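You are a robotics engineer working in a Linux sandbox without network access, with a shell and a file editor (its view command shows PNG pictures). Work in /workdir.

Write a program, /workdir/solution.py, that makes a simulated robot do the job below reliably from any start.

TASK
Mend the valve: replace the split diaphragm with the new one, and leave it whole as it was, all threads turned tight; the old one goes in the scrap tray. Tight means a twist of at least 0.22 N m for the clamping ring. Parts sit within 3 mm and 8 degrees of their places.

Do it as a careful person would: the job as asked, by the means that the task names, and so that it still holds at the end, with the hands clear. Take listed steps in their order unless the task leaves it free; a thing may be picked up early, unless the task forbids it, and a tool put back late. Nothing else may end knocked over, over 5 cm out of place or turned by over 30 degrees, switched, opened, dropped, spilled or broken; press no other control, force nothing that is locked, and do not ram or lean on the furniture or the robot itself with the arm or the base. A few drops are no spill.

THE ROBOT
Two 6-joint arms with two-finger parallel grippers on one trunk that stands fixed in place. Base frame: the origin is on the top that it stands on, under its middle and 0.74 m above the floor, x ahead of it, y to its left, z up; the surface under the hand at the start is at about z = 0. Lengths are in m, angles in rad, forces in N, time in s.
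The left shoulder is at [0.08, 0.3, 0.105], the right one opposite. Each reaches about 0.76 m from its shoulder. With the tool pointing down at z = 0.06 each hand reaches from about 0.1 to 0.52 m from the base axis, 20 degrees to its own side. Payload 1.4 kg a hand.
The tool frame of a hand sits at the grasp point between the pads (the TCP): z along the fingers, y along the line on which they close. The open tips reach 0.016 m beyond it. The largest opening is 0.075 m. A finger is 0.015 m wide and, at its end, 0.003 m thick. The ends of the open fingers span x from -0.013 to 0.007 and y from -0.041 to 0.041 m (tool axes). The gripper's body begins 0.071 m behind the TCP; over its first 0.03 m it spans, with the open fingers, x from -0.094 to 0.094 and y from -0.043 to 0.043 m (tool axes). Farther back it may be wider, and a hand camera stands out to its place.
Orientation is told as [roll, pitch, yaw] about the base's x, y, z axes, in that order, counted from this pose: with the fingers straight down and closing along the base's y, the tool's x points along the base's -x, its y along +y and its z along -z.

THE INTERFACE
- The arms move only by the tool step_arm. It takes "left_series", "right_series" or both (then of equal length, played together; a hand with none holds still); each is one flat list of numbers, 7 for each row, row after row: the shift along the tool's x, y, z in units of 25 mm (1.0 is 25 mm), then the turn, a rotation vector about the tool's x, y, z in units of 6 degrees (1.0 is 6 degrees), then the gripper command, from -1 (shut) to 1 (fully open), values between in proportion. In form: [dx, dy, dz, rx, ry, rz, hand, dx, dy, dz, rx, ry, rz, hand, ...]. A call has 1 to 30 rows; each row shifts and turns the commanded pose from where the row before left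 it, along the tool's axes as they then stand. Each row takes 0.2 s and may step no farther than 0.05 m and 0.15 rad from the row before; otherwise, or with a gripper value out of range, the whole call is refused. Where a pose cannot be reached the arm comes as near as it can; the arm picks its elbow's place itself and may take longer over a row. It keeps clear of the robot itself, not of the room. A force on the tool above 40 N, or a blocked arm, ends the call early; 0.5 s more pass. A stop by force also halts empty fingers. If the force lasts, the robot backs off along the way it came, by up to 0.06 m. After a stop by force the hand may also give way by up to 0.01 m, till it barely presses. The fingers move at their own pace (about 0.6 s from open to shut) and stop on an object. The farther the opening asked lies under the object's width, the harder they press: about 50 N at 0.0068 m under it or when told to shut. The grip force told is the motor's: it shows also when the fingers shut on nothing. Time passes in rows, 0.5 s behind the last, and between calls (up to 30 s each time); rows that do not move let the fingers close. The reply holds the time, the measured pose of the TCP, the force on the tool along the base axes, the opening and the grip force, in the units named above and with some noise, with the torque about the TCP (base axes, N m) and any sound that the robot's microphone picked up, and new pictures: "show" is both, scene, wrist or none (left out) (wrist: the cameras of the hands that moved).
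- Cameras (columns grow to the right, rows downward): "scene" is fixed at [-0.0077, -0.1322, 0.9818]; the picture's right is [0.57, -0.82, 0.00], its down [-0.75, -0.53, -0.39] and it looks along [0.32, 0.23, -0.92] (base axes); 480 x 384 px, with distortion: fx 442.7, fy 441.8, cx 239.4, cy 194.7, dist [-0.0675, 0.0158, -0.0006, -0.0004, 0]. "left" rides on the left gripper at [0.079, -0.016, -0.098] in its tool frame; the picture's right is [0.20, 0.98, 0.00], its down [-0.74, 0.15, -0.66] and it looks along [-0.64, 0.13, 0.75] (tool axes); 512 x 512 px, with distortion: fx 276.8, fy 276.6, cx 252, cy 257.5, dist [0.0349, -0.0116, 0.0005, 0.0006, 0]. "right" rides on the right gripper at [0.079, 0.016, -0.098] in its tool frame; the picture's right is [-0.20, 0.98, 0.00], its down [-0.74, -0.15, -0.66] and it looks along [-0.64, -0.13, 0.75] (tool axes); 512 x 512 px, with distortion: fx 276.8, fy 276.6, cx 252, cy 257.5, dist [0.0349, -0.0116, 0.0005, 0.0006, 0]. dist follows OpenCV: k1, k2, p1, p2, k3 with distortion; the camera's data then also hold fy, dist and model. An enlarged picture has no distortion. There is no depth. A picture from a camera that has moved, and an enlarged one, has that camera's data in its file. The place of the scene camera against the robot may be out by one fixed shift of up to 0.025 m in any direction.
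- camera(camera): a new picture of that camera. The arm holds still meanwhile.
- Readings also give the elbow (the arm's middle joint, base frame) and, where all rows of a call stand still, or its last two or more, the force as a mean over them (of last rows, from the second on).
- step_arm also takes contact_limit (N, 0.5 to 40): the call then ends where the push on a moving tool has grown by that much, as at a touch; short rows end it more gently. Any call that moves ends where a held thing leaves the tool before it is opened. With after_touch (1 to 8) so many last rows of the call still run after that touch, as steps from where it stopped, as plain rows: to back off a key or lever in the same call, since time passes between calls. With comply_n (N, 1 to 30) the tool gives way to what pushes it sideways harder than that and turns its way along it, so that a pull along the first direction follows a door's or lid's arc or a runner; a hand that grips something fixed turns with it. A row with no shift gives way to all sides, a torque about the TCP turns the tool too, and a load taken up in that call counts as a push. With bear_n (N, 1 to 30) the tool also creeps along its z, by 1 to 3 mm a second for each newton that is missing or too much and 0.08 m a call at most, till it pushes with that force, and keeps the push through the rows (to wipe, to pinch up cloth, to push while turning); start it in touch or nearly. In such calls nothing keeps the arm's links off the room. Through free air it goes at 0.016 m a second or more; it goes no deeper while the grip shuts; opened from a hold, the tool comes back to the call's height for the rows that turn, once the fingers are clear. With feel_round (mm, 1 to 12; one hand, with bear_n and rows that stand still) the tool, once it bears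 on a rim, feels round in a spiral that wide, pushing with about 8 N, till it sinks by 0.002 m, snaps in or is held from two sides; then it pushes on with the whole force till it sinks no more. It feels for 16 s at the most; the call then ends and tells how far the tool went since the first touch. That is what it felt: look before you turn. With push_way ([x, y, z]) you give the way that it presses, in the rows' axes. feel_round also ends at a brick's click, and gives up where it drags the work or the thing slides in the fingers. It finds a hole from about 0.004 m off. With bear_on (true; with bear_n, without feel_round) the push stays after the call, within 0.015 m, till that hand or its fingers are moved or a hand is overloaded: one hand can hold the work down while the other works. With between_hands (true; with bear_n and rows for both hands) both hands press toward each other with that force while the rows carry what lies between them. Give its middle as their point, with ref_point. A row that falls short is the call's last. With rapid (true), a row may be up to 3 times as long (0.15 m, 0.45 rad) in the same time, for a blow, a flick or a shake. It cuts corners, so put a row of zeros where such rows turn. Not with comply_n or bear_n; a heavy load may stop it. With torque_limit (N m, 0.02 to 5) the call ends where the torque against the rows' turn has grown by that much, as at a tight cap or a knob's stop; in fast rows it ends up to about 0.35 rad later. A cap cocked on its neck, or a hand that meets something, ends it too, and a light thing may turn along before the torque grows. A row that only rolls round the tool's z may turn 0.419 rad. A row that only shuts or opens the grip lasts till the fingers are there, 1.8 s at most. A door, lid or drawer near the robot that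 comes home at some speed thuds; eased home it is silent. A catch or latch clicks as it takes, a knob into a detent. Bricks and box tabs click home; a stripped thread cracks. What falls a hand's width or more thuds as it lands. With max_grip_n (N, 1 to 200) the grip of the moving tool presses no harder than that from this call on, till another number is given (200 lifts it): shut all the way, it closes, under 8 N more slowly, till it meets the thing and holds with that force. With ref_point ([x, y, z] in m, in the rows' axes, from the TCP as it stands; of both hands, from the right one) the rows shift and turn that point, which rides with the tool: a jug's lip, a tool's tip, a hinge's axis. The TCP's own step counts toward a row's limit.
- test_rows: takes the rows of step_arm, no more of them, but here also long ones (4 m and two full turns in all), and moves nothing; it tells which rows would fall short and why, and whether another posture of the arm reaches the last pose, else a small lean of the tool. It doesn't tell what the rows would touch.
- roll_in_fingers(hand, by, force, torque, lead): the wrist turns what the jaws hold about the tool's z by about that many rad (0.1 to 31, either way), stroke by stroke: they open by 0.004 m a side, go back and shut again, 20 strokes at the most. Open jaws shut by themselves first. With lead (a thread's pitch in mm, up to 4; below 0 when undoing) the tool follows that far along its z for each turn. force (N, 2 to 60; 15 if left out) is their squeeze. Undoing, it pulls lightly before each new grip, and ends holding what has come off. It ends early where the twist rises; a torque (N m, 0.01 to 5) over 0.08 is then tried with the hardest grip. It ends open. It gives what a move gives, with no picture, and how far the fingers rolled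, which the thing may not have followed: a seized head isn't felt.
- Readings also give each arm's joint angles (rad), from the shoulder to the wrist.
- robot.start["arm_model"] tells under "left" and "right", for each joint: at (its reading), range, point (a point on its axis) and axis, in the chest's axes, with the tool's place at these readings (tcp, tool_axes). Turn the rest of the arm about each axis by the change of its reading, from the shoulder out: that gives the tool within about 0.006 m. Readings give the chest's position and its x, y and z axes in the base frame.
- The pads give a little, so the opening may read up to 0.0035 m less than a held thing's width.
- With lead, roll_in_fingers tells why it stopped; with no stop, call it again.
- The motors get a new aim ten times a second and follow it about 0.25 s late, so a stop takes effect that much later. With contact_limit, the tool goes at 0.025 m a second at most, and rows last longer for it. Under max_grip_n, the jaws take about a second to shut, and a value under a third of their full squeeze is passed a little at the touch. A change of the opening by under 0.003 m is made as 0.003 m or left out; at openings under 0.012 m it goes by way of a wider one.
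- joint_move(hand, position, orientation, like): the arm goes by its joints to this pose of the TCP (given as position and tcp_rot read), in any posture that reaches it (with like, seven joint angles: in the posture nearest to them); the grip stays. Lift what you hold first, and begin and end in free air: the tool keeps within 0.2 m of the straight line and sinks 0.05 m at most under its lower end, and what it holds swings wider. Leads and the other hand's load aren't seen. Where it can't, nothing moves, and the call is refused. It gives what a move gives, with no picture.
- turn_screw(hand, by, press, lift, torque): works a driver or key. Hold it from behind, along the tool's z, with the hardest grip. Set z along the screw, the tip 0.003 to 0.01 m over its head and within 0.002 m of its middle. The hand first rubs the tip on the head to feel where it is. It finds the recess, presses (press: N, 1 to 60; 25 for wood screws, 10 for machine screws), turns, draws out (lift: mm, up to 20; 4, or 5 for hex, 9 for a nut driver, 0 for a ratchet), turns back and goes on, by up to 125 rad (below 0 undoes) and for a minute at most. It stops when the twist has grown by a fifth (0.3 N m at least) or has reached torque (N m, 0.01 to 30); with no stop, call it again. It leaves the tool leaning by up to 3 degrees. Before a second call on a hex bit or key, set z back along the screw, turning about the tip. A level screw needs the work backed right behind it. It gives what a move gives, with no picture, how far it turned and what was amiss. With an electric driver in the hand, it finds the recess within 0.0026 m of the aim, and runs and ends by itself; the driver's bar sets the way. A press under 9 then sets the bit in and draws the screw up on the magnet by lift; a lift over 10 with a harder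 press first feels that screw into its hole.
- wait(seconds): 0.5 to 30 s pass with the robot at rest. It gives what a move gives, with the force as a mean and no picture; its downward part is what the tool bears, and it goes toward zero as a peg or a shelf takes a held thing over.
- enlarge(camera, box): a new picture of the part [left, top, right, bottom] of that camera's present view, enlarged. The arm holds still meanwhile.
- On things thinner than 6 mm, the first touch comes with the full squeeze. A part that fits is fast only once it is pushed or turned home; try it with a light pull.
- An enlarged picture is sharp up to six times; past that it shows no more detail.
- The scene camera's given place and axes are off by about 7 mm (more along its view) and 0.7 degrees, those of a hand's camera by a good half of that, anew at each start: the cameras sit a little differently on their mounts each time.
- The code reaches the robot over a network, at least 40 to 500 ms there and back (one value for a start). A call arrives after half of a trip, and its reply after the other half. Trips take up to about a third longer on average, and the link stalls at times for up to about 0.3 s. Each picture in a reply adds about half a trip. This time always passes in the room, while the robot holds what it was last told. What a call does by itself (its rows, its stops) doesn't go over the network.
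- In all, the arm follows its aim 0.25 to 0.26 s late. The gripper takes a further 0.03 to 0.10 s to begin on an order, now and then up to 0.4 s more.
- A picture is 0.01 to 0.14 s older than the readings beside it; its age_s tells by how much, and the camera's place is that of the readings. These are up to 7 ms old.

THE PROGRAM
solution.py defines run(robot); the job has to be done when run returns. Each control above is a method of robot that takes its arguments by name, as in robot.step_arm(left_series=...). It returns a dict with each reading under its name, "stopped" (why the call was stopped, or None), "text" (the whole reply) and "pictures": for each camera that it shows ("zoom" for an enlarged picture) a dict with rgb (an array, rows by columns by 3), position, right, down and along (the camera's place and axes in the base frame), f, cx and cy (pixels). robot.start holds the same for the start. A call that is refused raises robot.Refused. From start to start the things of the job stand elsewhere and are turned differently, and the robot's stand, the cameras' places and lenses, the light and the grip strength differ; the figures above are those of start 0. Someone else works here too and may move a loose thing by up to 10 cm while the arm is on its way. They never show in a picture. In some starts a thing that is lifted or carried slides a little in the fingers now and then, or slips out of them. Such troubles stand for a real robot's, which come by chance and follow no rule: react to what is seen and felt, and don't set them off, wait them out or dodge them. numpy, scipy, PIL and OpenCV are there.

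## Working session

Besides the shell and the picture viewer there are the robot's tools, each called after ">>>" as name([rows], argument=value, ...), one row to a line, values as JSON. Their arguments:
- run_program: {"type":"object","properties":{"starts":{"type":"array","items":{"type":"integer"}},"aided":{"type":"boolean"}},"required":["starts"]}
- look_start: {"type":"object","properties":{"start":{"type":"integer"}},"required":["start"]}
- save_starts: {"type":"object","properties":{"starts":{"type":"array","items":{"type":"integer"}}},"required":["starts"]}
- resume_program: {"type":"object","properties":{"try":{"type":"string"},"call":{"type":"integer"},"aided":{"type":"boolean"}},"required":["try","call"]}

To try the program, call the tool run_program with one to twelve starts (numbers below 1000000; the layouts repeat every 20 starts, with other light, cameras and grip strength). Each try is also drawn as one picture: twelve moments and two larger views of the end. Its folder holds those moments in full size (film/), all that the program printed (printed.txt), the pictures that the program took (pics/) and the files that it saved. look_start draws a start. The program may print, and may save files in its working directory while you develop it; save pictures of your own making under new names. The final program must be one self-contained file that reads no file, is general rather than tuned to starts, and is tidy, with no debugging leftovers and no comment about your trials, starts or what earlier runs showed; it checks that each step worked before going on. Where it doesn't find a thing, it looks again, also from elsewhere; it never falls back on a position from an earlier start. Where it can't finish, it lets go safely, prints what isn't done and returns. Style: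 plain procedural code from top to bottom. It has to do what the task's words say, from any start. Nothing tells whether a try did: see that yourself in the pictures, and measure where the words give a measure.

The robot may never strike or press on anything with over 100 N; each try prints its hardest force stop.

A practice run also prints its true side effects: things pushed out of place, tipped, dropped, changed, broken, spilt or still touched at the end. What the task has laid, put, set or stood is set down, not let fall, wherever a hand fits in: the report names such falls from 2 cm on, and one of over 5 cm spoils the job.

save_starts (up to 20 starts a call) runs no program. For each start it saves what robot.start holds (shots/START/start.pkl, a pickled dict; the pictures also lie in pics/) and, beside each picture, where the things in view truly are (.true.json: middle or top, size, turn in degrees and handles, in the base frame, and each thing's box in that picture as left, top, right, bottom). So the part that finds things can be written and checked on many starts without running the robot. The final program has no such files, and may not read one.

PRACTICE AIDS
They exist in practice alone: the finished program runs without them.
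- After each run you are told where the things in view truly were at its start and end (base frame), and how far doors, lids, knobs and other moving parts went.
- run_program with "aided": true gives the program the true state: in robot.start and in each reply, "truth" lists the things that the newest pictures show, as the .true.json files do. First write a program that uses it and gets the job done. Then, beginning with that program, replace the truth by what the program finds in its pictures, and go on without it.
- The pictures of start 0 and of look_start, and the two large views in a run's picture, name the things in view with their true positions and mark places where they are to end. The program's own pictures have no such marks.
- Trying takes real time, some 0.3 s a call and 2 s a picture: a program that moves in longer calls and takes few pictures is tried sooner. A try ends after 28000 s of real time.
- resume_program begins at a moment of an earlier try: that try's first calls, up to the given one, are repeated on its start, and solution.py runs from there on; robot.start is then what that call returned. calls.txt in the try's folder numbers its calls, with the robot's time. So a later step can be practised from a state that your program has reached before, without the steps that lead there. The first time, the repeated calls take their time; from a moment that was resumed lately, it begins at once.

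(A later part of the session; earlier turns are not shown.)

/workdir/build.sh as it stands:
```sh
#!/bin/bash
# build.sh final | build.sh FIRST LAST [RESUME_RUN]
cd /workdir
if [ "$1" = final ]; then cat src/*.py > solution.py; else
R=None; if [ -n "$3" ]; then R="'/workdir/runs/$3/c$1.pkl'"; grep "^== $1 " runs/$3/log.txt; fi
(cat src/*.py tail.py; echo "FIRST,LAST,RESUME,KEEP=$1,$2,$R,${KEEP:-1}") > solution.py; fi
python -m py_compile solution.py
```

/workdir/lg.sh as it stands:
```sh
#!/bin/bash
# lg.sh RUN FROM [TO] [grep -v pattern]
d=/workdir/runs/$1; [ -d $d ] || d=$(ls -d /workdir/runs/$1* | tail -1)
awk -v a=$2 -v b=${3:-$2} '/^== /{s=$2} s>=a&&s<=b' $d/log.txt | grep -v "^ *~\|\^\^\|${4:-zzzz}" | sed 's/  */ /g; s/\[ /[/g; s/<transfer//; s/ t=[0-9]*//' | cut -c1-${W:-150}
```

```bash
cd /workdir && W=200 ./lg.sh 040_start120 13 13 "settle" | head -70; W=200 ./lg.sh 042_start116 9 9 "settle\|move" | head -40
```

```text
== 13 put the core tube on call 312 real 525
 move travel<find err=[0.3 -0.5 0. ] n=313 tip=[214.9 57.9 95. ] F=[-0.11, 0.54, -1.2] Tz=0.0 w=75.0 pull=[8 -14 -21 11 5 8]
 move travel<find err=[1.5 4.3 3. ] n=314 tip=[258.3 382.2 125.6] F=[1.6, 0.08, 0.88] Tz=0.02 w=75.0 pull=[-2 -19 20 10 -10 -2]
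 fit 76 n=315 measure_part<find share=0.75 at=[257.3 380.2 2. ] tilt=0.018 off=[0.5 2.2 -2.5 14.3 11.1 0. ]
 move travel<take err=[-0.3 0.6 -1.3] n=316 tip=[257.4 380.3 83.8] F=[-0.02, -0.03, 0.7] Tz=-0.02 w=32.2 pull=[-8 7 18 -13 -16 12]
 move take<install err=[1. 0.6 0.6] n=317 tip=[258.7 380.3 78.7] F=[1.49, -0.26, 0.83] Tz=0.03 w=32.2 pull=[-3 -24 24 -15 -11 -6]
 fit 77 n=318 measure_part<take share=0.30 at=[254.5 407.8 36.7] tilt=2.093 off=[-3.2 28. 34.7 1293.3 1969.9 -1180.3]
 PRINT 318 Trying to put the core tube on: it is not seen where it was
 relax recover<attempt [] n=319 tip=[258.6 379.3 78.4] F=[0.01, 0.13, -0.18] Tz=-0.01 w=32.2 pull=[3 -7 -1 -2 -8 3]
 move travel<recover err=[0.7 1. 1.5] n=320 tip=[259.3 380.4 86.6] F=[-0.71, -0.42, -0.9] Tz=-0.02 w=32.2 pull=[6 -6 -13 5 -8 4]
 move travel<recover err=[-1. -1.9 -2.2] n=321 tip=[257.7 377.4 82.9] F=[0.63, 0.85, 0.48] Tz=0.0 w=32.2 pull=[10 -7 15 -14 -7 14]
 move travel<find err=[1.6 -0.1 -0.1] n=322 tip=[259.3 379.7 120. ] F=[0.15, -0.55, -0.74] Tz=0.0 w=75.0 pull=[-7 -20 -17 14 -4 -7]
 fit 78 n=323 measure_part<find share=0.26 at=[263.4 409.6 38. ] tilt=2.050 off=[5.7 29.8 36. 1258.3 1934.7 -1203.4]
 PRINT 323 Looking for the core tube: it is not seen where it was
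 move travel<hunt err=[-0.9 1.5 1.7] n=324 tip=[228.6 370.4 151.7] F=[-0.19, -0.61, -0.83] Tz=0.02 w=75.0 pull=[3 -19 -10 6 -4 1]
 fit 79 n=325 hunt<find share=0.78 at=[298.6 351.4 3.4] tilt=0.004 off=[6.1 1.4 -0.2 1.4 3.5 0. ]
 fit 80 n=325 hunt<find share=0.47 at=[200.3 412. 22.5] tilt=1.485 off=[-14.7 -3. 18.9 1186.5 1077.5 1169.6]
 fit 81 n=325 hunt<find share=0.50 at=[270.2 414.2 18.6] tilt=1.154 off=[0.2 -25.8 19. 37.8 1667.9 2559.4]
 fit 82 n=325 hunt<find share=0.26 at=[191.7 317.1 9.8] tilt=0.595 off=[-5.8 -27.9 10.2 98.3 -854.2 -2781.9]
 fit 83 n=325 hunt<find share=0.57 at=[322.3 340.5 61.1] tilt=3.004 off=[-0.2 -7. 57.5 4.1 3097.2 204.6]
 fit 84 n=325 hunt<find share=0.38 at=[265.7 303.3 23.9] tilt=1.872 off=[-16.8 -6.7 20.3 1126.6 1805.9 1337.8]
 fit 85 n=325 hunt<find share=0.32 at=[271.7 296.3 14. ] tilt=0.594 off=[1.7 8.8 10.4 555.3 269.5 931.2]
 fit 86 n=325 hunt<find share=0.65 at=[202.3 320.3 20.3] tilt=1.812 off=[37.3 -14.7 20.7 1333. -1445.1 -1111.9]
 fit 87 n=325 hunt<find share=0.38 at=[172.4 304.1 45.3] tilt=2.435 off=[-20.1 9.1 45.7 2257.5 1003.7 367.4]
 fit 88 n=325 hunt<find share=0.13 at=[187. 380.9 18.9] tilt=1.506 off=[42. -9.1 19.3 1226.3 -1053. -1124.3]
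 fit 89 n=325 hunt<find share=0.54 at=[375.2 273.1 23. ] tilt=1.509 off=[10.2 -41.9 19.4 0.6 -2151.1 -2289.1]
 fit 90 n=325 hunt<find share=0.13 at=[288. 496.7 54.1] tilt=2.699 off=[8. -8.3 54.5 0. 3064.9 689.7]
 fit 91 n=326 measure_part<hunt share=0.84 at=[296.8 351.5 1.8] tilt=0.024 off=[-1.9 0.1 -1.6 14.9 18.4 -0. ]
 move travel<find err=[-2. -1.3 -1.9] n=327 tip=[295.3 349.7 117.9] F=[-1.64, -0.04, -0.83] Tz=-0.01 w=75.0 pull=[12 13 -23 -12 1 15]
 fit 92 n=328 measure_part<find share=0.88 at=[300.4 351. 3.1] tilt=0.024 off=[3.1 0. 1.3 16.1 17.8 0. ]
 move travel<take err=[-0. -0.6 -0.6] n=329 tip=[301. 349.8 85.7] F=[0.13, 0.57, 0.88] Tz=-0.04 w=33.0 pull=[12 4 22 -18 4 18]
 move take<install err=[1.1 -0.3 0.2] n=330 tip=[302.1 350.1 79.4] F=[0.01, 0.53, 0.83] Tz=-0.04 w=33.0 pull=[11 2 26 -19 7 18]
 fit 93 n=331 measure_part<take share=0.91 at=[299.8 350.5 3.6] tilt=0.023 off=[-1.1 -0.1 0.4 17.3 15.7 -0. ]
 move descend<take err=[-0.1 -0.3 0.5] n=333 tip=[300.3 349.6 66.5] F=[0.98, 0.57, 0.53] Tz=0.01 w=33.0 pull=[10 -20 23 -18 7 15]
 move descend<take err=[-0.3 -0.9 -2.3] n=334 tip=[300.1 349. 51.6] F=[-0.12, 0.29, 0.74] Tz=0.01 w=33.0 pull=[8 3 17 -11 7 15]
 move descend<take err=[-0.6 -0.4 -1.6] n=335 tip=[299.8 349.5 40.4] F=[0.09, -0.1, 0.78] Tz=-0.02 w=33.0 pull=[10 6 17 -12 11 14]
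 descend take<install [] -0.2 n=335 tip=[299.8 349.5 40.4] F=[0.09, -0.1, 0.78] Tz=-0.02 w=33.0 pull=[10 6 17 -12 11 14]
 set_fingers take<install [0] n=336 tip=[299.8 349.7 40.3] F=[0.42, 0.07, 5.14] Tz=0.0 w=14.6 pull=[9 6 17 -12 9 16]
 move lift<take err=[0.6 -0.1 -0. ] n=337 tip=[300.6 349.6 28.6] F=[-0.1, 0.07, -1.71] Tz=-0.02 w=14.6 pull=[7 -21 -21 11 2 13]
 fit 94 n=338 measure_held<take share=0.99 at=[300.2 349.6 16.9] tilt=0.011 off=[-0.4 0. 0.4 0.2 3.5 -0. ]
 move travel<put_on err=[1.5 -0.7 -1.5] n=339 tip=[301.7 348.9 83.3] F=[-1.66, -0.13, -2.08] Tz=-0.07 w=14.6 pull=[5 3 -22 15 4 11]
 move travel<put_on err=[-1.8 1. 2. ] n=340 tip=[210.9 61.5 86.6] F=[-0.81, 1.67, -1.64] Tz=-0.02 w=14.6 pull=[10 15 -26 10 11 14]
 fit 95 n=341 measure_held<put_on share=0.89 at=[210.8 61.6 86.9] tilt=0.008 off=[-0.1 0.1 12.4 -2.4 -2.3 0. ]
 fit 96 n=342 closely<measure_valve share=1.00 at=[211.5 59.5 -0.3] tilt=0.001 off=[-1.2 -1. -0.3 0.3 -1.2 -2.4]
 move put_on<install err=[-1.5 0.9 -2. ] n=343 tip=[211.2 61.4 73. ] F=[0.59, -0.1, 0.1] Tz=-0.02 w=14.6 pull=[9 17 10 -11 11 18]
 move descend<put_on err=[-1. 0.9 0.9] n=350 tip=[211.7 61.4 72.2] F=[-0.12, 0.07, 0.59] Tz=0.01 w=14.6 pull=[6 16 10 -12 12 0]
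 move descend<put_on err=[0. 1.9 0.7] n=351 tip=[212.7 62.3 66. ] F=[0.34, -0.47, 0.41] Tz=0.0 w=14.6 pull=[9 9 9 -11 11 0]
 move descend<put_on err=[-1.3 0.8 1. ] n=352 tip=[211.5 61.3 60.3] F=[0.06, -0.05, 0.31] Tz=0.01 w=14.6 pull=[5 12 15 -16 -8 12]
 move descend<put_on err=[0.1 1.3 0.5] n=353 tip=[212.8 61.8 53.8] F=[-0.21, -0.46, 0.47] Tz=0.04 w=14.6 pull=[7 8 12 -12 12 -2]
 move descend<put_on err=[-1.2 1.6 2.9] n=354 tip=[211.5 62.1 50.2] F=[1.11, -0.89, 5.37] Tz=0.02 w=14.6 pull=[6 8 20 -23 -7 -1]
 move descend<put_on err=[-1.3 1.5 8.6] n=355 tip=[211.5 62. 49.9] F=[0.93, -0.57, 10.01] Tz=0.02 w=14.6 pull=[7 24 33 -40 -2 1]
 descend put_on<install [] 1.9 n=355 tip=[211.5 62. 49.9] F=[0.93, -0.57, 10.01] Tz=0.02 w=14.6 pull=[7 24 33 -40 -2 1]
 relax let_go<put_on [] n=356 tip=[212. 62.2 50.5] F=[0.15, -0.19, 0.89] Tz=0.06 w=14.6 pull=[8 -1 -5 0 3 6]
 set_fingers let_go<put_on [0.030600000000000002] n=357 tip=[211.9 62.4 98.5] F=[0.24, -0.74, 0.01] Tz=0.0 w=30.5 pull=[8 -1 -5 0 3 6]
 move let_go<put_on err=[0.3 -0.7 -0.7] n=358 tip=[212.2 61.7 128.2] F=[-0.81, 1.51, -0.92] Tz=0.0 w=30.5 pull=[7 11 -23 12 3 8]
 fit 97 n=359 closely<measure_valve share=1.00 at=[212.9 60.4 0.3] tilt=0.001 off=[0.2 -0.1 0.3 -0.8 1.2 1.2]
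 fit 98 n=360 measure_part<check_seated share=0.93 at=[211.3 62.6 49.1] tilt=0.001 off=[-1.4 2.1 1.1 0.1 -0.9 -0. ]
 PRINT 360 Trying to put the core tube on: it does not sit in its place
 relax recover<attempt [] n=361 tip=[212.4 61.6 129.1] F=[-0.21, 0.19, -0.52] Tz=0.03 w=30.5 pull=[7 -2 -1 -1 2 5]
 move travel<recover err=[-0.5 0.2 0.7] n=362 tip=[212. 61.7 131.7] F=[-0.64, 0.89, -1.15] Tz=0.0 w=30.5 pull=[6 -1 -22 8 2 4]
 move travel<find err=[-0.4 0.5 0.7] n=363 tip=[212.3 60.9 137.8] F=[-1.28, 1.78, -0.94] Tz=0.03 w=75.0 pull=[6 22 -30 15 3 6]
 fit 99 n=364 closely<measure_valve share=1.00 at=[212.5 61.1 -0.3] tilt=0.001 off=[-0.3 0.7 -0.3 -0.4 0.5 -0.2]
 fit 100 n=365 measure_part<find share=0.94 at=[211.8 61.7 50.3] tilt=0.004 off=[-0.9 1.3 2.3 -2.6 -2.8 -0. ]
 move travel<take err=[-0.3 1.2 -1.5] n=366 tip=[211.4 63. 129.5] F=[0.48, -0.27, 0.85] Tz=-0.03 w=32.5 pull=[6 11 8 -10 10 12]
 fit 101 n=367 closely<measure_valve share=1.00 at=[213.6 60.3 0.3] tilt=0.002 off=[0.9 -0.1 0.3 1. -1.5 2. ]
 move take<install err=[0. -0. 1.4] n=368 tip=[211.7 61.8 127.7] F=[-0.02, -0.28, 0.72] Tz=-0.02 w=32.5 pull=[6 9 19 -18 9 11]
 fit 102 n=369 measure_part<take share=0.93 at=[211.7 62.1 50.3] tilt=0.003 off=[-1. 1.7 2.3 -0.7 -3. -0. ]
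 move descend<take err=[-0.9 -0.4 -1.1] n=370 tip=[210.7 61.7 114.6] F=[1.36, -1.43, 0.86] Tz=-0.01 w=32.5 pull=[4 -16 11 -11 11 11]
 move descend<take err=[-0.4 0.1 -0.8] n=371 tip=[211.2 62.3 102.9] F=[0.66, -1.53, 0.58] Tz=0.01 w=32.5 pull=[1 -10 10 -10 8 10]
 move descend<take err=[-0.9 0.7 -1.4] n=372 tip=[210.7 62.9 90.2] F=[0.13, 0.14, 0.67] Tz=0.04 w=32.5 pull=[1 24 4 -7 10 -2]
== 9 take the ring off call 182 real 0
 fit 48 n=185 closely<measure_valve share=1.00 at=[406.3 81.9 0.2] tilt=0.002 off=[0.7 0.6 0.2 1.5 -0.6 -0.5]
 fit 49 n=186 measure_part<find share=0.68 at=[405.2 81.6 45.3] tilt=0.003 off=[-0.4 0.4 6.3 2.2 2.3 -0. ]
 fit 50 n=188 closely<measure_valve share=1.00 at=[405.9 81.2 0.4] tilt=0.003 off=[0.3 -0.1 0.4 -1.6 -2.2 2.5]
 fit 51 n=190 measure_part<take share=0.77 at=[404.5 81.4 45.3] tilt=0.001 off=[-1.1 0.2 6.3 0.7 0.2 0. ]
 descend take<take_off [] 0.2 n=193 tip=[404.4 81.5 57.5] F=[1.95, -1.12, 0.57] Tz=-0.01 w=67.0 pull=[11 -13 -1 -1 -4 11]
 set_fingers take<take_off [0] n=194 tip=[404.2 81.3 57.5] F=[2.06, -0.61, 0.33] Tz=-0.03 w=48.5 pull=[10 -13 -2 0 -6 10]
 [195 step_arm] {'stopped': 'stopped in row 7 (left hand): the held thing left the tool; the commanded pose is now the measured one', 'stopped in row 7 (left hand)': 'the held thing left the tool; the
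 PRINT 196 Trying to take the ring off: stopped in row 7 (left hand): the held thing left the tool; the commanded pose is now the measured one
 relax recover<attempt [] n=197 tip=[406.4 80. 75.3] F=[-1.33, 0.72, -1.16] Tz=0.0 w=14.7 pull=[5 6 -14 5 3 4]
 set_fingers recover<attempt [0.030699999999999998] n=198 tip=[406.2 80. 87.8] F=[-1.27, 0.91, -0.96] Tz=-0.02 w=30.7 pull=[5 6 -12 3 3 4]
 fit 52 n=202 closely<measure_valve share=1.00 at=[405.4 81.7 -0.3] tilt=0.004 off=[-0.2 0.4 -0.3 2.3 2.9 -0.8]
 fit 53 n=203 measure_part<find share=0.72 at=[405.3 81.6 45.2] tilt=0.003 off=[-0.4 0.3 6.2 1.7 2.7 0. ]
 fit 54 n=205 closely<measure_valve share=1.00 at=[405.9 81. 0.2] tilt=0.003 off=[0.2 -0.3 0.2 -2.1 -2.1 -1.2]
 fit 55 n=207 measure_part<take share=0.80 at=[404. 81.3 45.6] tilt=0.002 off=[-1.7 -0. 6.6 -0.9 1.4 0. ]
 descend take<take_off [] 1.3 n=213 tip=[405.2 79.6 58.9] F=[0.24, -0.12, 0.66] Tz=0.01 w=66.8 pull=[2 20 7 -7 -8 8]
 set_fingers take<take_off [0] n=215 tip=[404.4 81.3 58.3] F=[-0.33, 0.28, 2.22] Tz=0.07 w=48.5 pull=[1 18 9 6 6 -4]
 [216 step_arm] {'stopped': 'stopped in row 11 (left hand): the held thing left the tool; the commanded pose is now the measured one', 'stopped in row 11 (left hand)': 'the held thing left the tool; t
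 PRINT 217 Trying to take the ring off: stopped in row 11 (left hand): the held thing left the tool; the commanded pose is now the measured one
 relax recover<attempt [] n=218 tip=[404.5 82.2 103.4] F=[-0.25, 0.62, -0.33] Tz=-0.01 w=0.0 pull=[5 -6 4 -4 0 0]
 set_fingers recover<attempt [0.016] n=219 tip=[404.7 81.9 116.2] F=[-0.13, 0.61, -0.4] Tz=-0.04 w=16.0 pull=[6 -6 5 -5 2 2]
 fit 56 n=223 closely<measure_valve share=1.00 at=[405.2 81.5 -0.5] tilt=0.004 off=[-0.4 0.2 -0.5 -1.3 3.6 5.1]
 fit 57 n=224 measure_part<find share=0.70 at=[405.4 81.5 44.9] tilt=0.003 off=[-0.2 0.2 5.9 2.1 2.3 -0. ]
 fit 58 n=226 closely<measure_valve share=1.00 at=[406.6 82.4 0.2] tilt=0.002 off=[0.9 1.1 0.2 -1.3 -1.5 0.5]
 fit 59 n=228 measure_part<take share=0.81 at=[404.7 81.9 44.7] tilt=0.004 off=[-1. 0.7 5.7 3.8 -0.1 0. ]
 descend take<take_off [] -0.0 n=233 tip=[405.2 81.1 56.7] F=[0.42, -0.08, 0.72] Tz=-0.01 w=66.5 pull=[-2 28 -2 2 7 8]
 set_fingers take<take_off [0] n=240 tip=[403. 81.9 58.3] F=[-2.17, 1.21, -0.31] Tz=-0.04 w=48.8 pull=[-4 16 -17 10 -6 -3]
 fit 60 n=242 measure_held<take share=0.91 at=[402.4 81.4 116.7] tilt=0.016 off=[-0.4 -0. 12.2 5.6 -2.1 -0.1]
 fit 61 n=246 measure_held<park share=0.97 at=[385.4 360.4 121.3] tilt=0.012 off=[0.2 0. 11.9 0.9 -1.6 -0. ]
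 descend set_down<park [] 1.2 n=252 tip=[384.3 360.4 5.2] F=[-0.05, -0.14, 3.81] Tz=0.03 w=48.8 pull=[-1 14 25 -34 3 -8]
 relax let_go<set_down [] n=253 tip=[384.7 359. 5.8] F=[-0.67, 0.27, 0.93] Tz=0.0 w=48.8 pull=[1 -11 -8 2 -1 -1]
 set_fingers let_go<set_down [0.0648] n=254 tip=[383.5 358.9 19.4] F=[0.06, 0.11, -0.67] Tz=0.01 w=64.8 pull=[1 -11 -8 1 -1 -1]
 fit 62 n=256 measure_part<park share=0.84 at=[384.7 359.6 6.1] tilt=0.008 off=[0. 0.7 0.5 5.2 6.6 0. ]
```

```bash
cd /workdir && ./build.sh 0 18 && df -h /workdir | tail -1 && du -sh runs
```

```text
/dev/vda        252G   11G   71G  13% /
8.9G	runs
```

>>> run_program(starts=[124,125,126,127,128,129,130,131,132,133,134,135], aided=true)

```text
start 124: the program ran to its end; ended at 1091 s after 573 calls; force stops 0; side effects: none; picture: runs/043_start124/film.png
truly, at the start (base frame, m): returned valve body middle [0.343, 0.201, 0.024], turned -115.0 degrees; new diaphragm middle [0.32, 0.403, 0.019], turned 50.0 degrees; solenoid coil middle [0.347, 0.199, 0.077], turned -115.0 degrees; clamping ring middle [0.343, 0.201, 0.049], turned -115.0 degrees; coil cap middle [0.343, 0.201, 0.104], turned -115.0 degrees; valve repair tray middle [0.342, 0.496, 0.006], turned -104.0 degrees; solenoid valve leaflet middle [0.626, 0.174, 0.133], turned -89.0 degrees; scrap tray middle [0.361, -0.027, 0.014], turned -58.0 degrees
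truly, at the end (base frame, m): returned valve body middle [0.343, 0.201, 0.024], turned -115.0 degrees; solenoid coil middle [0.346, 0.199, 0.077], turned -113.0 degrees; clamping ring middle [0.343, 0.201, 0.049], turned -98.0 degrees; coil cap middle [0.343, 0.201, 0.104], turned -117.0 degrees; split diaphragm middle [0.334, -0.014, 0.018], turned -145.0 degrees; scrap tray top [0.361, -0.027, 0.004], turned -58.0 degrees; valve repair tray middle [0.342, 0.496, 0.006], turned -104.0 degrees; solenoid valve leaflet middle [0.626, 0.174, 0.133], turned -89.0 degrees; scrap tray middle [0.361, -0.027, 0.014], turned -58.0 degrees
Looking for the new diaphragm: it is not seen where it was
The ring was turned tight with 0.34 N m.
calls 573 real 886

start 125: the program ran to its end; ended at 1135 s after 561 calls; force stops 0; side effects: none; picture: runs/043_start125/film.png
truly, at the start (base frame, m): returned valve body middle [0.354, 0.085, 0.024], turned -95.0 degrees; new diaphragm middle [0.334, 0.234, 0.019], turned -91.0 degrees; solenoid coil middle [0.358, 0.084, 0.077], turned -95.0 degrees; clamping ring middle [0.354, 0.085, 0.049], turned -95.0 degrees; coil cap middle [0.354, 0.085, 0.104], turned -95.0 degrees; scrap tray top [0.315, -0.194, 0.004], turned -95.0 degrees; valve repair tray middle [0.33, 0.324, 0.006], turned -96.0 degrees; scrap tray middle [0.315, -0.194, 0.014], turned -95.0 degrees; solenoid valve leaflet middle [0.565, 0.15, 0.133], turned -90.0 degrees
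truly, at the end (base frame, m): returned valve body middle [0.354, 0.085, 0.024], turned -95.0 degrees; solenoid coil middle [0.357, 0.085, 0.077], turned -93.0 degrees; clamping ring middle [0.354, 0.085, 0.049], turned -114.0 degrees; coil cap middle [0.354, 0.085, 0.104], turned -94.0 degrees; split diaphragm middle [0.307, -0.174, 0.018], turned -121.0 degrees; scrap tray top [0.315, -0.194, 0.004], turned -95.0 degrees; valve repair tray middle [0.33, 0.324, 0.006], turned -96.0 degrees; scrap tray middle [0.315, -0.194, 0.014], turned -95.0 degrees; solenoid valve leaflet middle [0.565, 0.15, 0.133], turned -90.0 degrees
The ring was turned tight with 0.34 N m.
calls 561 real 847

start 126: the program ran to its end; ended at 1198 s after 605 calls; force stops 0; side effects: none; picture: runs/043_start126/film.png
truly, at the start (base frame, m): returned valve body middle [0.274, 0.144, 0.024], turned -148.0 degrees; new diaphragm middle [0.307, 0.296, 0.019], turned -154.0 degrees; solenoid coil middle [0.276, 0.141, 0.077], turned -148.0 degrees; clamping ring middle [0.274, 0.144, 0.049], turned -148.0 degrees; coil cap middle [0.274, 0.144, 0.104], turned -148.0 degrees; scrap tray top [0.358, -0.106, 0.004], turned -62.0 degrees; solenoid valve leaflet middle [0.564, 0.286, 0.133], turned -88.0 degrees; valve repair tray middle [0.294, 0.393, 0.006], turned -76.0 degrees; scrap tray middle [0.358, -0.106, 0.014], turned -62.0 degrees
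truly, at the end (base frame, m): returned valve body middle [0.274, 0.144, 0.024], turned -148.0 degrees; solenoid coil middle [0.274, 0.141, 0.077], turned -150.0 degrees; clamping ring middle [0.274, 0.144, 0.049], turned -126.0 degrees; coil cap middle [0.273, 0.144, 0.104], turned -148.0 degrees; split diaphragm middle [0.334, -0.089, 0.018], turned -166.0 degrees; scrap tray top [0.358, -0.106, 0.004], turned -62.0 degrees; valve repair tray middle [0.294, 0.393, 0.006], turned -76.0 degrees; solenoid valve leaflet middle [0.564, 0.286, 0.133], turned -88.0 degrees; scrap tray middle [0.358, -0.106, 0.014], turned -62.0 degrees
The ring was turned tight with 0.35 N m.
calls 605 real 923

start 127: the program ran to its end; ended at 1179 s after 595 calls; force stops 0; side effects: none; picture: runs/043_start127/film.png
truly, at the start (base frame, m): returned valve body middle [0.276, 0.147, 0.024], turned -145.0 degrees; new diaphragm middle [0.305, 0.415, 0.019], turned 134.0 degrees; solenoid coil middle [0.278, 0.144, 0.077], turned -145.0 degrees; clamping ring middle [0.276, 0.147, 0.049], turned -145.0 degrees; coil cap middle [0.276, 0.147, 0.104], turned -145.0 degrees; scrap tray top [0.312, -0.077, 0.004], turned -109.0 degrees; solenoid valve leaflet middle [0.583, 0.154, 0.133], turned -80.0 degrees; valve repair tray middle [0.295, 0.467, 0.006], turned -79.0 degrees; scrap tray middle [0.312, -0.077, 0.014], turned -109.0 degrees
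truly, at the end (base frame, m): returned valve body middle [0.276, 0.147, 0.024], turned -145.0 degrees; new diaphragm middle [0.276, 0.147, 0.056], turned 74.0 degrees; core tube middle [0.277, 0.146, 0.077], turned -128.0 degrees; solenoid coil middle [0.278, 0.143, 0.077], turned -146.0 degrees; clamping ring middle [0.276, 0.147, 0.049], turned -126.0 degrees; coil cap middle [0.277, 0.146, 0.104], turned -145.0 degrees; split diaphragm middle [0.307, -0.049, 0.018], turned -164.0 degrees; scrap tray top [0.312, -0.077, 0.004], turned -109.0 degrees; valve repair tray middle [0.295, 0.467, 0.006], turned -79.0 degrees; solenoid valve leaflet middle [0.583, 0.154, 0.133], turned -80.0 degrees; scrap tray middle [0.312, -0.077, 0.014], turned -109.0 degrees
Trying to put the core tube on: stopped in row 7 (left hand): the held thing left the tool; the commanded pose is now the measured one
Looking for the core tube: it is not seen where it was
The ring was turned tight with 0.38 N m.
calls 595 real 935

start 128: the program ran to its end; ended at 1067 s after 568 calls; force stops 0; side effects: none; picture: runs/043_start128/film.png
truly, at the start (base frame, m): returned valve body middle [0.409, 0.169, 0.024], turned -108.0 degrees; new diaphragm middle [0.314, 0.411, 0.019], turned 49.0 degrees; solenoid coil middle [0.413, 0.168, 0.077], turned -108.0 degrees; clamping ring middle [0.409, 0.169, 0.049], turned -108.0 degrees; coil cap middle [0.409, 0.169, 0.104], turned -108.0 degrees; scrap tray top [0.34, -0.099, 0.004], turned -119.0 degrees; valve repair tray middle [0.337, 0.448, 0.006], turned -77.0 degrees; solenoid valve leaflet middle [0.611, 0.213, 0.133], turned -87.0 degrees; scrap tray middle [0.34, -0.099, 0.014], turned -119.0 degrees
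truly, at the end (base frame, m): returned valve body middle [0.409, 0.169, 0.024], turned -108.0 degrees; solenoid coil middle [0.412, 0.168, 0.077], turned -107.0 degrees; clamping ring middle [0.409, 0.169, 0.049], turned -85.0 degrees; coil cap middle [0.409, 0.169, 0.104], turned -109.0 degrees; split diaphragm middle [0.339, -0.071, 0.018], turned -139.0 degrees; scrap tray top [0.34, -0.099, 0.004], turned -119.0 degrees; valve repair tray middle [0.337, 0.448, 0.006], turned -77.0 degrees; solenoid valve leaflet middle [0.611, 0.213, 0.133], turned -87.0 degrees; scrap tray middle [0.34, -0.099, 0.014], turned -119.0 degrees
The ring was turned tight with 0.35 N m.
calls 568 real 832

start 129: the program ran to its end; ended at 1160 s after 606 calls; force stops 0; side effects: none; picture: runs/043_start129/film.png
truly, at the start (base frame, m): returned valve body middle [0.235, 0.01, 0.024], turned -48.0 degrees; new diaphragm middle [0.307, 0.174, 0.019], turned -63.0 degrees; solenoid coil middle [0.238, 0.013, 0.077], turned -48.0 degrees; clamping ring middle [0.235, 0.01, 0.049], turned -48.0 degrees; coil cap middle [0.235, 0.01, 0.104], turned -48.0 degrees; scrap tray top [0.256, -0.246, 0.004], turned -71.0 degrees; valve repair tray middle [0.299, 0.258, 0.006], turned -87.0 degrees; scrap tray middle [0.256, -0.246, 0.014], turned -71.0 degrees; solenoid valve leaflet middle [0.537, 0.123, 0.133], turned -88.0 degrees
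truly, at the end (base frame, m): returned valve body middle [0.235, 0.01, 0.024], turned -48.0 degrees; core tube middle [0.235, 0.01, 0.077], turned -51.0 degrees; solenoid coil middle [0.238, 0.012, 0.077], turned -48.0 degrees; clamping ring middle [0.235, 0.01, 0.049], turned -27.0 degrees; coil cap middle [0.235, 0.01, 0.104], turned -48.0 degrees; split diaphragm middle [0.235, -0.236, 0.018], turned -61.0 degrees; scrap tray top [0.253, -0.247, 0.004], turned -70.0 degrees; valve repair tray middle [0.299, 0.258, 0.006], turned -87.0 degrees; scrap tray middle [0.253, -0.247, 0.014], turned -70.0 degrees; solenoid valve leaflet middle [0.537, 0.123, 0.133], turned -88.0 degrees
Trying to put the core tube on: it is not seen where it was
Looking for the core tube: it is not seen where it was
The ring was turned tight with 0.34 N m.
calls 606 real 963

start 130: the program ran to its end; ended at 1215 s after 620 calls; force stops 0; side effects: none; picture: runs/043_start130/film.png
truly, at the start (base frame, m): returned valve body middle [0.197, 0.073, 0.024], turned -39.0 degrees; new diaphragm middle [0.338, 0.365, 0.019], turned -37.0 degrees; solenoid coil middle [0.199, 0.076, 0.077], turned -39.0 degrees; clamping ring middle [0.197, 0.073, 0.049], turned -39.0 degrees; coil cap middle [0.197, 0.073, 0.104], turned -39.0 degrees; scrap tray top [0.374, -0.141, 0.004], turned -57.0 degrees; valve repair tray middle [0.367, 0.389, 0.006], turned -84.0 degrees; scrap tray middle [0.374, -0.141, 0.014], turned -57.0 degrees; solenoid valve leaflet middle [0.619, 0.131, 0.133], turned -93.0 degrees
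truly, at the end (base frame, m): returned valve body middle [0.197, 0.073, 0.024], turned -39.0 degrees; solenoid coil middle [0.199, 0.076, 0.077], turned -39.0 degrees; clamping ring middle [0.197, 0.073, 0.049], turned -23.0 degrees; coil cap middle [0.196, 0.073, 0.104], turned -40.0 degrees; split diaphragm middle [0.344, -0.13, 0.018], turned -38.0 degrees; scrap tray top [0.374, -0.141, 0.004], turned -57.0 degrees; valve repair tray middle [0.367, 0.389, 0.006], turned -84.0 degrees; solenoid valve leaflet middle [0.619, 0.131, 0.133], turned -93.0 degrees; scrap tray middle [0.374, -0.141, 0.014], turned -57.0 degrees
Trying to take the coil off: stopped in row 10 (left hand): the held thing left the tool; the commanded pose is now the measured one
Looking for the coil: it is not seen where it was
The ring was turned tight with 0.36 N m.
Trying to put the coil on: it does not sit in its place
calls 620 real 959

start 131: the program ran to its end; ended at 1129 s after 593 calls; force stops 0; side effects: none; picture: runs/043_start131/film.png
truly, at the start (base frame, m): returned valve body middle [0.219, 0.066, 0.024], turned -133.0 degrees; new diaphragm middle [0.333, 0.329, 0.019], turned -8.0 degrees; solenoid coil middle [0.222, 0.064, 0.077], turned -133.0 degrees; clamping ring middle [0.219, 0.066, 0.049], turned -133.0 degrees; coil cap middle [0.219, 0.066, 0.104], turned -133.0 degrees; scrap tray top [0.297, -0.205, 0.004], turned -52.0 degrees; valve repair tray middle [0.353, 0.354, 0.006], turned -84.0 degrees; scrap tray middle [0.297, -0.205, 0.014], turned -52.0 degrees; solenoid valve leaflet middle [0.575, -0.014, 0.133], turned -91.0 degrees
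truly, at the end (base frame, m): returned valve body middle [0.22, 0.066, 0.024], turned -133.0 degrees; solenoid coil middle [0.221, 0.064, 0.077], turned -133.0 degrees; clamping ring middle [0.22, 0.066, 0.049], turned -123.0 degrees; coil cap middle [0.219, 0.066, 0.104], turned -132.0 degrees; split diaphragm middle [0.295, -0.179, 0.018], turned -143.0 degrees; scrap tray top [0.297, -0.205, 0.004], turned -52.0 degrees; valve repair tray middle [0.353, 0.354, 0.006], turned -84.0 degrees; scrap tray middle [0.297, -0.205, 0.014], turned -52.0 degrees; solenoid valve leaflet middle [0.575, -0.014, 0.133], turned -91.0 degrees
The ring was turned tight with 0.36 N m.
calls 593 real 871

start 132: the program ran to its end; ended at 1115 s after 563 calls; force stops 0; side effects: none; picture: runs/043_start132/film.png
truly, at the start (base frame, m): returned valve body middle [0.23, 0.05, 0.024], turned -71.0 degrees; new diaphragm middle [0.366, 0.34, 0.019], turned -29.0 degrees; solenoid coil middle [0.234, 0.051, 0.077], turned -71.0 degrees; clamping ring middle [0.23, 0.05, 0.049], turned -71.0 degrees; coil cap middle [0.23, 0.05, 0.104], turned -71.0 degrees; scrap tray top [0.308, -0.209, 0.004], turned -102.0 degrees; valve repair tray middle [0.37, 0.362, 0.006], turned -82.0 degrees; scrap tray middle [0.308, -0.209, 0.014], turned -102.0 degrees; solenoid valve leaflet middle [0.588, -0.032, 0.133], turned -90.0 degrees
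truly, at the end (base frame, m): returned valve body middle [0.23, 0.05, 0.024], turned -71.0 degrees; solenoid coil middle [0.234, 0.052, 0.077], turned -72.0 degrees; clamping ring middle [0.23, 0.05, 0.049], turned -43.0 degrees; coil cap middle [0.23, 0.05, 0.104], turned -71.0 degrees; split diaphragm middle [0.302, -0.188, 0.018], turned -80.0 degrees; scrap tray top [0.308, -0.21, 0.004], turned -102.0 degrees; valve repair tray middle [0.37, 0.362, 0.006], turned -82.0 degrees; scrap tray middle [0.308, -0.21, 0.014], turned -102.0 degrees
Trying to put the ring on: it is not seen where it was
Looking for the ring: it is not seen where it was
The ring was turned tight with 0.35 N m.
calls 563 real 911

start 133: the program ran to its end; ended at 1261 s after 609 calls; force stops 0; side effects: none; picture: runs/043_start133/film.png
truly, at the start (base frame, m): returned valve body middle [0.177, 0.068, 0.024], turned -38.0 degrees; new diaphragm middle [0.295, 0.333, 0.019], turned -117.0 degrees; solenoid coil middle [0.179, 0.071, 0.077], turned -38.0 degrees; clamping ring middle [0.177, 0.068, 0.049], turned -38.0 degrees; coil cap middle [0.177, 0.068, 0.104], turned -38.0 degrees; scrap tray top [0.31, -0.133, 0.004], turned -109.0 degrees; solenoid valve leaflet middle [0.522, 0.205, 0.133], turned -89.0 degrees; valve repair tray middle [0.295, 0.361, 0.006], turned -91.0 degrees; scrap tray middle [0.31, -0.133, 0.014], turned -109.0 degrees
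truly, at the end (base frame, m): returned valve body middle [0.176, 0.068, 0.024], turned -38.0 degrees; solenoid coil middle [0.179, 0.071, 0.077], turned -37.0 degrees; clamping ring middle [0.176, 0.068, 0.049], turned -16.0 degrees; coil cap middle [0.176, 0.068, 0.104], turned -38.0 degrees; split diaphragm middle [0.307, -0.105, 0.018], turned -33.0 degrees; scrap tray top [0.31, -0.133, 0.004], turned -109.0 degrees; valve repair tray middle [0.295, 0.361, 0.006], turned -91.0 degrees; solenoid valve leaflet middle [0.522, 0.205, 0.133], turned -89.0 degrees; scrap tray middle [0.31, -0.133, 0.014], turned -109.0 degrees
Looking for the new diaphragm: it is not seen where it was
The ring was turned tight with 0.33 N m.
calls 609 real 940

start 134: the program ran to its end; ended at 767 s after 363 calls; force stops 0; side effects: sv coil is still touched; picture: runs/043_start134/film.png
truly, at the start (base frame, m): returned valve body middle [0.341, 0.096, 0.024], turned -85.0 degrees; new diaphragm middle [0.24, 0.358, 0.019], turned 149.0 degrees; solenoid coil middle [0.344, 0.096, 0.077], turned -85.0 degrees; clamping ring middle [0.341, 0.096, 0.049], turned -85.0 degrees; coil cap middle [0.341, 0.096, 0.104], turned -85.0 degrees; scrap tray top [0.272, -0.145, 0.004], turned -102.0 degrees; valve repair tray middle [0.253, 0.367, 0.006], turned -99.0 degrees; scrap tray middle [0.272, -0.145, 0.014], turned -102.0 degrees; solenoid valve leaflet middle [0.536, 0.0, 0.133], turned -89.0 degrees
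truly, at the end (base frame, m): returned valve body middle [0.341, 0.096, 0.024], turned -85.0 degrees; new diaphragm middle [0.241, 0.358, 0.019], turned 149.0 degrees; solenoid coil middle [0.29, 0.354, 0.024], turned -72.0 degrees; clamping ring middle [0.249, 0.443, 0.015], turned 28.0 degrees; coil cap middle [0.306, 0.29, 0.012], turned -51.0 degrees; split diaphragm middle [0.261, -0.116, 0.018], turned -114.0 degrees; scrap tray top [0.272, -0.145, 0.004], turned -102.0 degrees; valve repair tray middle [0.253, 0.366, 0.006], turned -99.0 degrees; scrap tray middle [0.272, -0.145, 0.014], turned -102.0 degrees
Trying to put the new diaphragm in: the fingers met something on the way down
Trying to put the new diaphragm in: the fingers met something on the way down
Trying to put the new diaphragm in: the fingers met something on the way down
Trying to put the new diaphragm in: the fingers met something on the way down
Trying to put the new diaphragm in: the fingers met something on the way down
Trying to put the new diaphragm in: the fingers met something on the way down
Trying to put the new diaphragm in: the fingers met something on the way down
Trying to put the new diaphragm in: the fingers met something on the way down
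Trying to put the new diaphragm in: the fingers met something on the way down
Trying to put the new diaphragm in: the fingers met something on the way down
FAILED 12 put the new diaphragm in Trouble('it went wrong too often')
calls 363 real 639

start 135: the program ran to its end; ended at 1228 s after 606 calls; force stops 0; side effects: none; picture: runs/043_start135/film.png
truly, at the start (base frame, m): returned valve body middle [0.316, 0.151, 0.024], turned -137.0 degrees; new diaphragm middle [0.276, 0.41, 0.019], turned 140.0 degrees; solenoid coil middle [0.318, 0.149, 0.077], turned -137.0 degrees; clamping ring middle [0.316, 0.151, 0.049], turned -137.0 degrees; coil cap middle [0.316, 0.151, 0.104], turned -137.0 degrees; scrap tray top [0.321, -0.087, 0.004], turned -108.0 degrees; valve repair tray middle [0.283, 0.451, 0.006], turned -87.0 degrees; solenoid valve leaflet middle [0.548, 0.108, 0.133], turned -95.0 degrees; scrap tray middle [0.321, -0.087, 0.014], turned -108.0 degrees
truly, at the end (base frame, m): returned valve body middle [0.316, 0.151, 0.024], turned -137.0 degrees; solenoid coil middle [0.317, 0.149, 0.077], turned -138.0 degrees; clamping ring middle [0.316, 0.151, 0.049], turned -115.0 degrees; coil cap middle [0.315, 0.152, 0.104], turned -137.0 degrees; split diaphragm middle [0.313, -0.056, 0.018], turned -160.0 degrees; scrap tray top [0.321, -0.088, 0.004], turned -108.0 degrees; valve repair tray middle [0.283, 0.451, 0.006], turned -87.0 degrees; solenoid valve leaflet middle [0.548, 0.108, 0.133], turned -95.0 degrees; scrap tray middle [0.321, -0.088, 0.014], turned -108.0 degrees
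The ring was turned tight with 0.37 N m.
calls 606 real 919
```

```bash
cd /workdir; W=200 ./lg.sh 043_start134 7 7 "settle\|move" | tail -8; W=200 ./lg.sh 043_start134 12 12 "settle" | head -60
```

```text
 descend take<take_off [] 0.6 n=73 tip=[332.9 100.5 80.1] F=[-0.26, -0.29, 0.59] Tz=-0.02 w=55.8 pull=[-9 12 23 -12 -10 -7]
 set_fingers take<take_off [0] n=74 tip=[332.9 100.2 79.9] F=[-0.17, -0.05, 3.32] Tz=0.01 w=37.0 pull=[-8 12 23 -11 -8 -6]
 fit 41 n=76 measure_held<take share=0.85 at=[331.5 100.5 118.2] tilt=0.001 off=[-0.6 -0.5 10.8 1.6 3.6 -0. ]
 fit 42 n=79 measure_held<park share=0.87 at=[301.9 396.6 119.4] tilt=0.003 off=[-0. -0. 12. 0.2 0.1 0. ]
 descend set_down<park [] 1.1 n=86 tip=[305.7 397.8 5.2] F=[-0.11, -0.13, 6.41] Tz=0.01 w=37.0 pull=[-6 23 25 -33 -12 -14]
 relax let_go<set_down [] n=87 tip=[305.7 397.3 5.8] F=[-0.18, -0.09, 2.27] Tz=0.04 w=37.0 pull=[-5 -2 -1 -1 -5 -4]
 set_fingers let_go<set_down [0.053] n=88 tip=[306.6 398.2 26.6] F=[0.25, 0.39, -0.11] Tz=-0.01 w=53.1 pull=[-4 0 -2 0 -3 -3]
 fit 43 n=90 measure_part<park share=0.91 at=[306. 397.2 6.2] tilt=0.012 off=[0.4 -0.1 0.5 11.7 3.2 -0. ]
== 12 put the new diaphragm in call 250 real 471
 move travel<find err=[0.4 -1.4 -0.1] n=251 tip=[256.2 -116.4 109.9] F=[-1.52, 3.17, -1.44] Tz=-0.01 w=74.6 pull=[0 -13 45 -20 4 3]
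 move travel<find err=[-2.7 -0.2 -3.3] n=253 tip=[225. 360.1 106.7] F=[1.26, 0.04, 0.83] Tz=-0.02 w=74.6 pull=[-18 -10 16 7 -8 -2]
 fit 67 n=254 measure_part<find share=0.95 at=[227.7 362.3 3.8] tilt=0.011 off=[-0.1 2. 0.5 9. 5.7 0. ]
 move travel<take err=[-12. -3.6 -6.8] n=255 tip=[215.8 358.6 103.2] F=[-1.09, -0.92, -0.78] Tz=-0.03 w=27.7 pull=[-21 15 -17 7 -16 -3]
 move take<install err=[0.3 0.7 -2.1] n=256 tip=[228.1 362.8 47.8] F=[0.07, -0.63, 0.92] Tz=0.04 w=27.7 pull=[-17 12 15 -14 -13 -17]
 fit 68 n=257 measure_part<take share=0.94 at=[226.2 361.4 4.5] tilt=0.013 off=[-1.6 -0.8 0.7 9.1 9.2 0. ]
 move descend<take err=[-1.5 -0.8 -1. ] n=263 tip=[224.9 360.4 37.2] F=[0.02, -0.08, 1.04] Tz=-0.01 w=27.7 pull=[-14 16 11 -9 -9 -6]
 move descend<take err=[-3.7 -1.1 4.6] n=264 tip=[222.6 360.1 30.8] F=[0.16, 0.48, 6.74] Tz=0.09 w=27.7 pull=[-12 28 22 -37 -9 -18]
 descend take<install [] 7.2 n=264 tip=[222.6 360.1 30.8] F=[0.16, 0.48, 6.74] Tz=0.09 w=27.7 pull=[-12 28 22 -37 -9 -18]
 PRINT 264 Trying to put the new diaphragm in: the fingers met something on the way down
 relax recover<attempt [] n=265 tip=[221.8 359.5 31.9] F=[0.48, 0.86, 4.07] Tz=0.02 w=27.7 pull=[-7 1 3 -8 -1 -11]
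 move travel<recover err=[-1.4 -1. -0.3] n=266 tip=[220.4 358.6 109.7] F=[0.15, -0.37, -0.99] Tz=-0.02 w=27.7 pull=[-9 -14 -19 6 0 -11]
 move travel<recover err=[0.1 -0.4 -0.6] n=267 tip=[221.9 359.1 109.4] F=[-0.03, -0.09, -0.64] Tz=0.01 w=27.7 pull=[-11 -11 -11 -13 9 -14]
 move travel<find err=[-1.3 -1.5 -0.2] n=268 tip=[225. 359.7 109.8] F=[0.86, 0.97, 0.91] Tz=0.0 w=74.9 pull=[-4 -8 13 -13 6 -25]
 fit 69 n=269 measure_part<find share=0.93 at=[227.7 361.6 3.6] tilt=0.013 off=[1.4 0.4 -0.9 11.4 6.2 -0. ]
 move travel<take err=[-0.3 0.4 -0.1] n=270 tip=[227.6 361.8 109.9] F=[-1.33, -0.95, -0.8] Tz=-0.03 w=27.7 pull=[-15 13 -18 7 -11 3]
 move take<install err=[-0.5 0.4 -0.3] n=271 tip=[227.4 361.8 49.4] F=[-0.37, 0.0, 0.89] Tz=-0.04 w=27.7 pull=[-11 16 11 -10 -12 0]
 fit 70 n=272 measure_part<take share=0.95 at=[226.2 361.1 4.5] tilt=0.014 off=[-1.6 -0.3 0.9 9.2 10.2 -0. ]
 move descend<take err=[-0.6 -0.1 -0.6] n=274 tip=[225.8 360.8 37. ] F=[-0.21, 0.26, 0.54] Tz=0.01 w=27.7 pull=[-4 15 9 -10 7 2]
 move descend<take err=[-0.3 -0.3 7.8] n=275 tip=[226.1 360.6 33.4] F=[-0.47, 1.66, 9.99] Tz=0.01 w=27.7 pull=[-5 27 34 -47 5 -1]
 descend take<install [] 9.9 n=275 tip=[226.1 360.6 33.4] F=[-0.47, 1.66, 9.99] Tz=0.01 w=27.7 pull=[-5 27 34 -47 5 -1]
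 PRINT 275 Trying to put the new diaphragm in: the fingers met something on the way down
 relax recover<attempt [] n=276 tip=[225.6 360.1 34.5] F=[-0.52, 0.97, 4.05] Tz=0.06 w=27.7 pull=[-8 4 -1 -9 0 -9]
 move travel<recover err=[0.5 0.4 -0.4] n=277 tip=[226.1 360.5 109.6] F=[0.09, -0.3, -0.74] Tz=-0.03 w=27.7 pull=[-6 -16 -15 7 1 -9]
 move travel<recover err=[0.5 -0.1 1. ] n=278 tip=[226.2 360. 111. ] F=[0.41, 0.03, -0.88] Tz=-0.02 w=27.7 pull=[-8 -12 -11 8 -13 -13]
 move travel<find err=[-0.3 0.3 1.3] n=279 tip=[226.1 361.2 111.3] F=[0.6, 1.0, 0.82] Tz=0.04 w=74.6 pull=[-2 -11 15 -15 5 -19]
 fit 71 n=280 measure_part<find share=0.92 at=[227.8 362. 3.8] tilt=0.013 off=[1.5 1. -0.7 11.6 5.7 0. ]
 move travel<take err=[-0.5 -0.6 -0.7] n=281 tip=[227.4 361.1 109.3] F=[-1.3, -1.04, -0.85] Tz=0.01 w=28.4 pull=[-16 15 -19 8 -11 0]
 move take<install err=[-0.8 0.5 -0.5] n=282 tip=[227.2 362.2 49.4] F=[-0.08, 0.0, 0.74] Tz=0.0 w=28.4 pull=[-10 18 10 -11 5 -2]
 fit 72 n=283 measure_part<take share=0.97 at=[226. 361.6 4.3] tilt=0.014 off=[-1.9 -0.2 0.5 10.8 9.6 -0. ]
 move descend<take err=[-0.3 0.3 -0.6] n=285 tip=[225.9 361.7 38.4] F=[0.18, -0.18, 0.95] Tz=-0.02 w=28.4 pull=[-10 15 10 -11 5 1]
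 move descend<take err=[-0.8 -0.3 6.4] n=286 tip=[225.3 361.1 33.3] F=[0.36, 1.06, 9.38] Tz=-0.01 w=28.1 pull=[-10 25 29 -43 -12 0]
 descend take<install [] 10.0 n=286 tip=[225.3 361.1 33.3] F=[0.36, 1.06, 9.38] Tz=-0.01 w=28.1 pull=[-10 25 29 -43 -12 0]
 PRINT 286 Trying to put the new diaphragm in: the fingers met something on the way down
 relax recover<attempt [] n=287 tip=[224.7 360.5 34.3] F=[-0.73, 0.46, 3.44] Tz=-0.01 w=28.4 pull=[-11 5 -2 -8 -4 -10]
 move travel<recover err=[-0.4 -0.3 0.1] n=288 tip=[224.3 360.2 110.1] F=[0.02, -0.09, -0.86] Tz=0.01 w=28.4 pull=[-11 -10 -19 7 -3 -12]
 move travel<recover err=[0.1 0.2 -0.1] n=289 tip=[224.8 360.7 109.9] F=[-0.03, -0.21, -0.8] Tz=0.03 w=28.4 pull=[-10 -6 -14 -11 -2 -15]
 move travel<find err=[0.8 -0.3 0.5] n=290 tip=[226.9 361.2 110.5] F=[0.75, 0.96, 0.51] Tz=0.03 w=74.6 pull=[-2 -11 14 -11 7 -19]
 fit 73 n=291 measure_part<find share=0.91 at=[227.7 361.7 3.9] tilt=0.013 off=[1.6 0.2 -0.5 11.3 6.5 -0. ]
 move travel<take err=[0.6 0.1 -0.4] n=292 tip=[228.4 361.6 109.6] F=[-1.23, -0.77, -0.77] Tz=-0.03 w=27.4 pull=[-20 14 -17 8 -14 2]
 move take<install err=[-0.1 0.3 -0.4] n=293 tip=[227.7 361.8 49.5] F=[-0.05, -0.12, 0.47] Tz=0.01 w=27.4 pull=[-16 11 14 -12 -13 -2]
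 fit 74 n=294 measure_part<take share=0.96 at=[226.1 360.9 4.5] tilt=0.013 off=[-1.7 -0.6 0.7 8.5 9.5 -0. ]
 move descend<take err=[0.3 0.3 0.7] n=297 tip=[226.5 361.1 38.5] F=[-0.06, -0.24, 0.56] Tz=0.0 w=27.4 pull=[-5 9 16 -15 3 0]
 move descend<take err=[0.3 -0.5 7.9] n=298 tip=[226.5 360.2 33.7] F=[-0.05, 1.6, 9.54] Tz=0.04 w=27.4 pull=[-5 27 31 -43 -11 -3]
 descend take<install [] 10.2 n=298 tip=[226.5 360.2 33.7] F=[-0.05, 1.6, 9.54] Tz=0.04 w=27.4 pull=[-5 27 31 -43 -11 -3]
 PRINT 298 Trying to put the new diaphragm in: the fingers met something on the way down
 relax recover<attempt [] n=299 tip=[225.8 360.5 35. ] F=[-0.07, 0.74, 3.13] Tz=0.0 w=27.4 pull=[-8 2 -1 -8 -5 -10]
 move travel<recover err=[-0.2 -0.8 -0.7] n=300 tip=[225.7 359.8 109.3] F=[0.27, 0.09, -0.88] Tz=0.0 w=27.4 pull=[-10 -8 -24 11 -4 -11]
 move travel<recover err=[0.3 -0.1 1.4] n=301 tip=[226.2 360.4 111.4] F=[-0.21, -0.32, -1.3] Tz=0.0 w=27.4 pull=[-10 -7 -19 7 7 -20]
 move travel<find err=[0.4 -1.1 1. ] n=302 tip=[226.6 359.8 111. ] F=[0.98, 0.81, 0.76] Tz=0.01 w=74.9 pull=[-6 -10 14 -14 8 -24]
 fit 75 n=303 measure_part<find share=0.93 at=[227.3 361.5 3.7] tilt=0.013 off=[1. 0.7 -0.8 10.5 6.9 -0. ]
 move travel<take err=[0.7 -0. 0.6] n=304 tip=[228.1 361.3 110.6] F=[-1.07, -0.64, -0.78] Tz=0.03 w=28.1 pull=[-19 16 -19 10 -14 -1]
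 move take<install err=[-1.1 0.3 -0.3] n=305 tip=[226.3 361.6 49.5] F=[0.12, 0.09, 0.92] Tz=-0.03 w=28.1 pull=[-15 14 12 -15 6 -2]
 fit 76 n=306 measure_part<take share=0.97 at=[225.8 361.6 4.4] tilt=0.016 off=[-1.6 0.3 0.7 11.4 11. -0. ]
 move descend<take err=[1. 0.2 -0.2] n=307 tip=[227. 361.6 37.3] F=[0.15, -0.39, 0.56] Tz=-0.02 w=28.1 pull=[-19 10 16 -13 -12 1]
 move descend<take err=[0.6 1. 9. ] n=308 tip=[226.5 362.4 34.5] F=[0.4, 0.78, 10.88] Tz=0.01 w=28.1 pull=[-15 26 40 -53 4 -1]
 descend take<install [] 11.1 n=308 tip=[226.5 362.4 34.5] F=[0.4, 0.78, 10.88] Tz=0.01 w=28.1 pull=[-15 26 40 -53 4 -1]
 PRINT 308 Trying to put the new diaphragm in: the fingers met something on the way down
 relax recover<attempt [] n=309 tip=[225.8 361.6 35.5] F=[-0.37, 0.0, 2.25] Tz=-0.02 w=28.1 pull=[-12 5 -2 -9 -1 -10]
```

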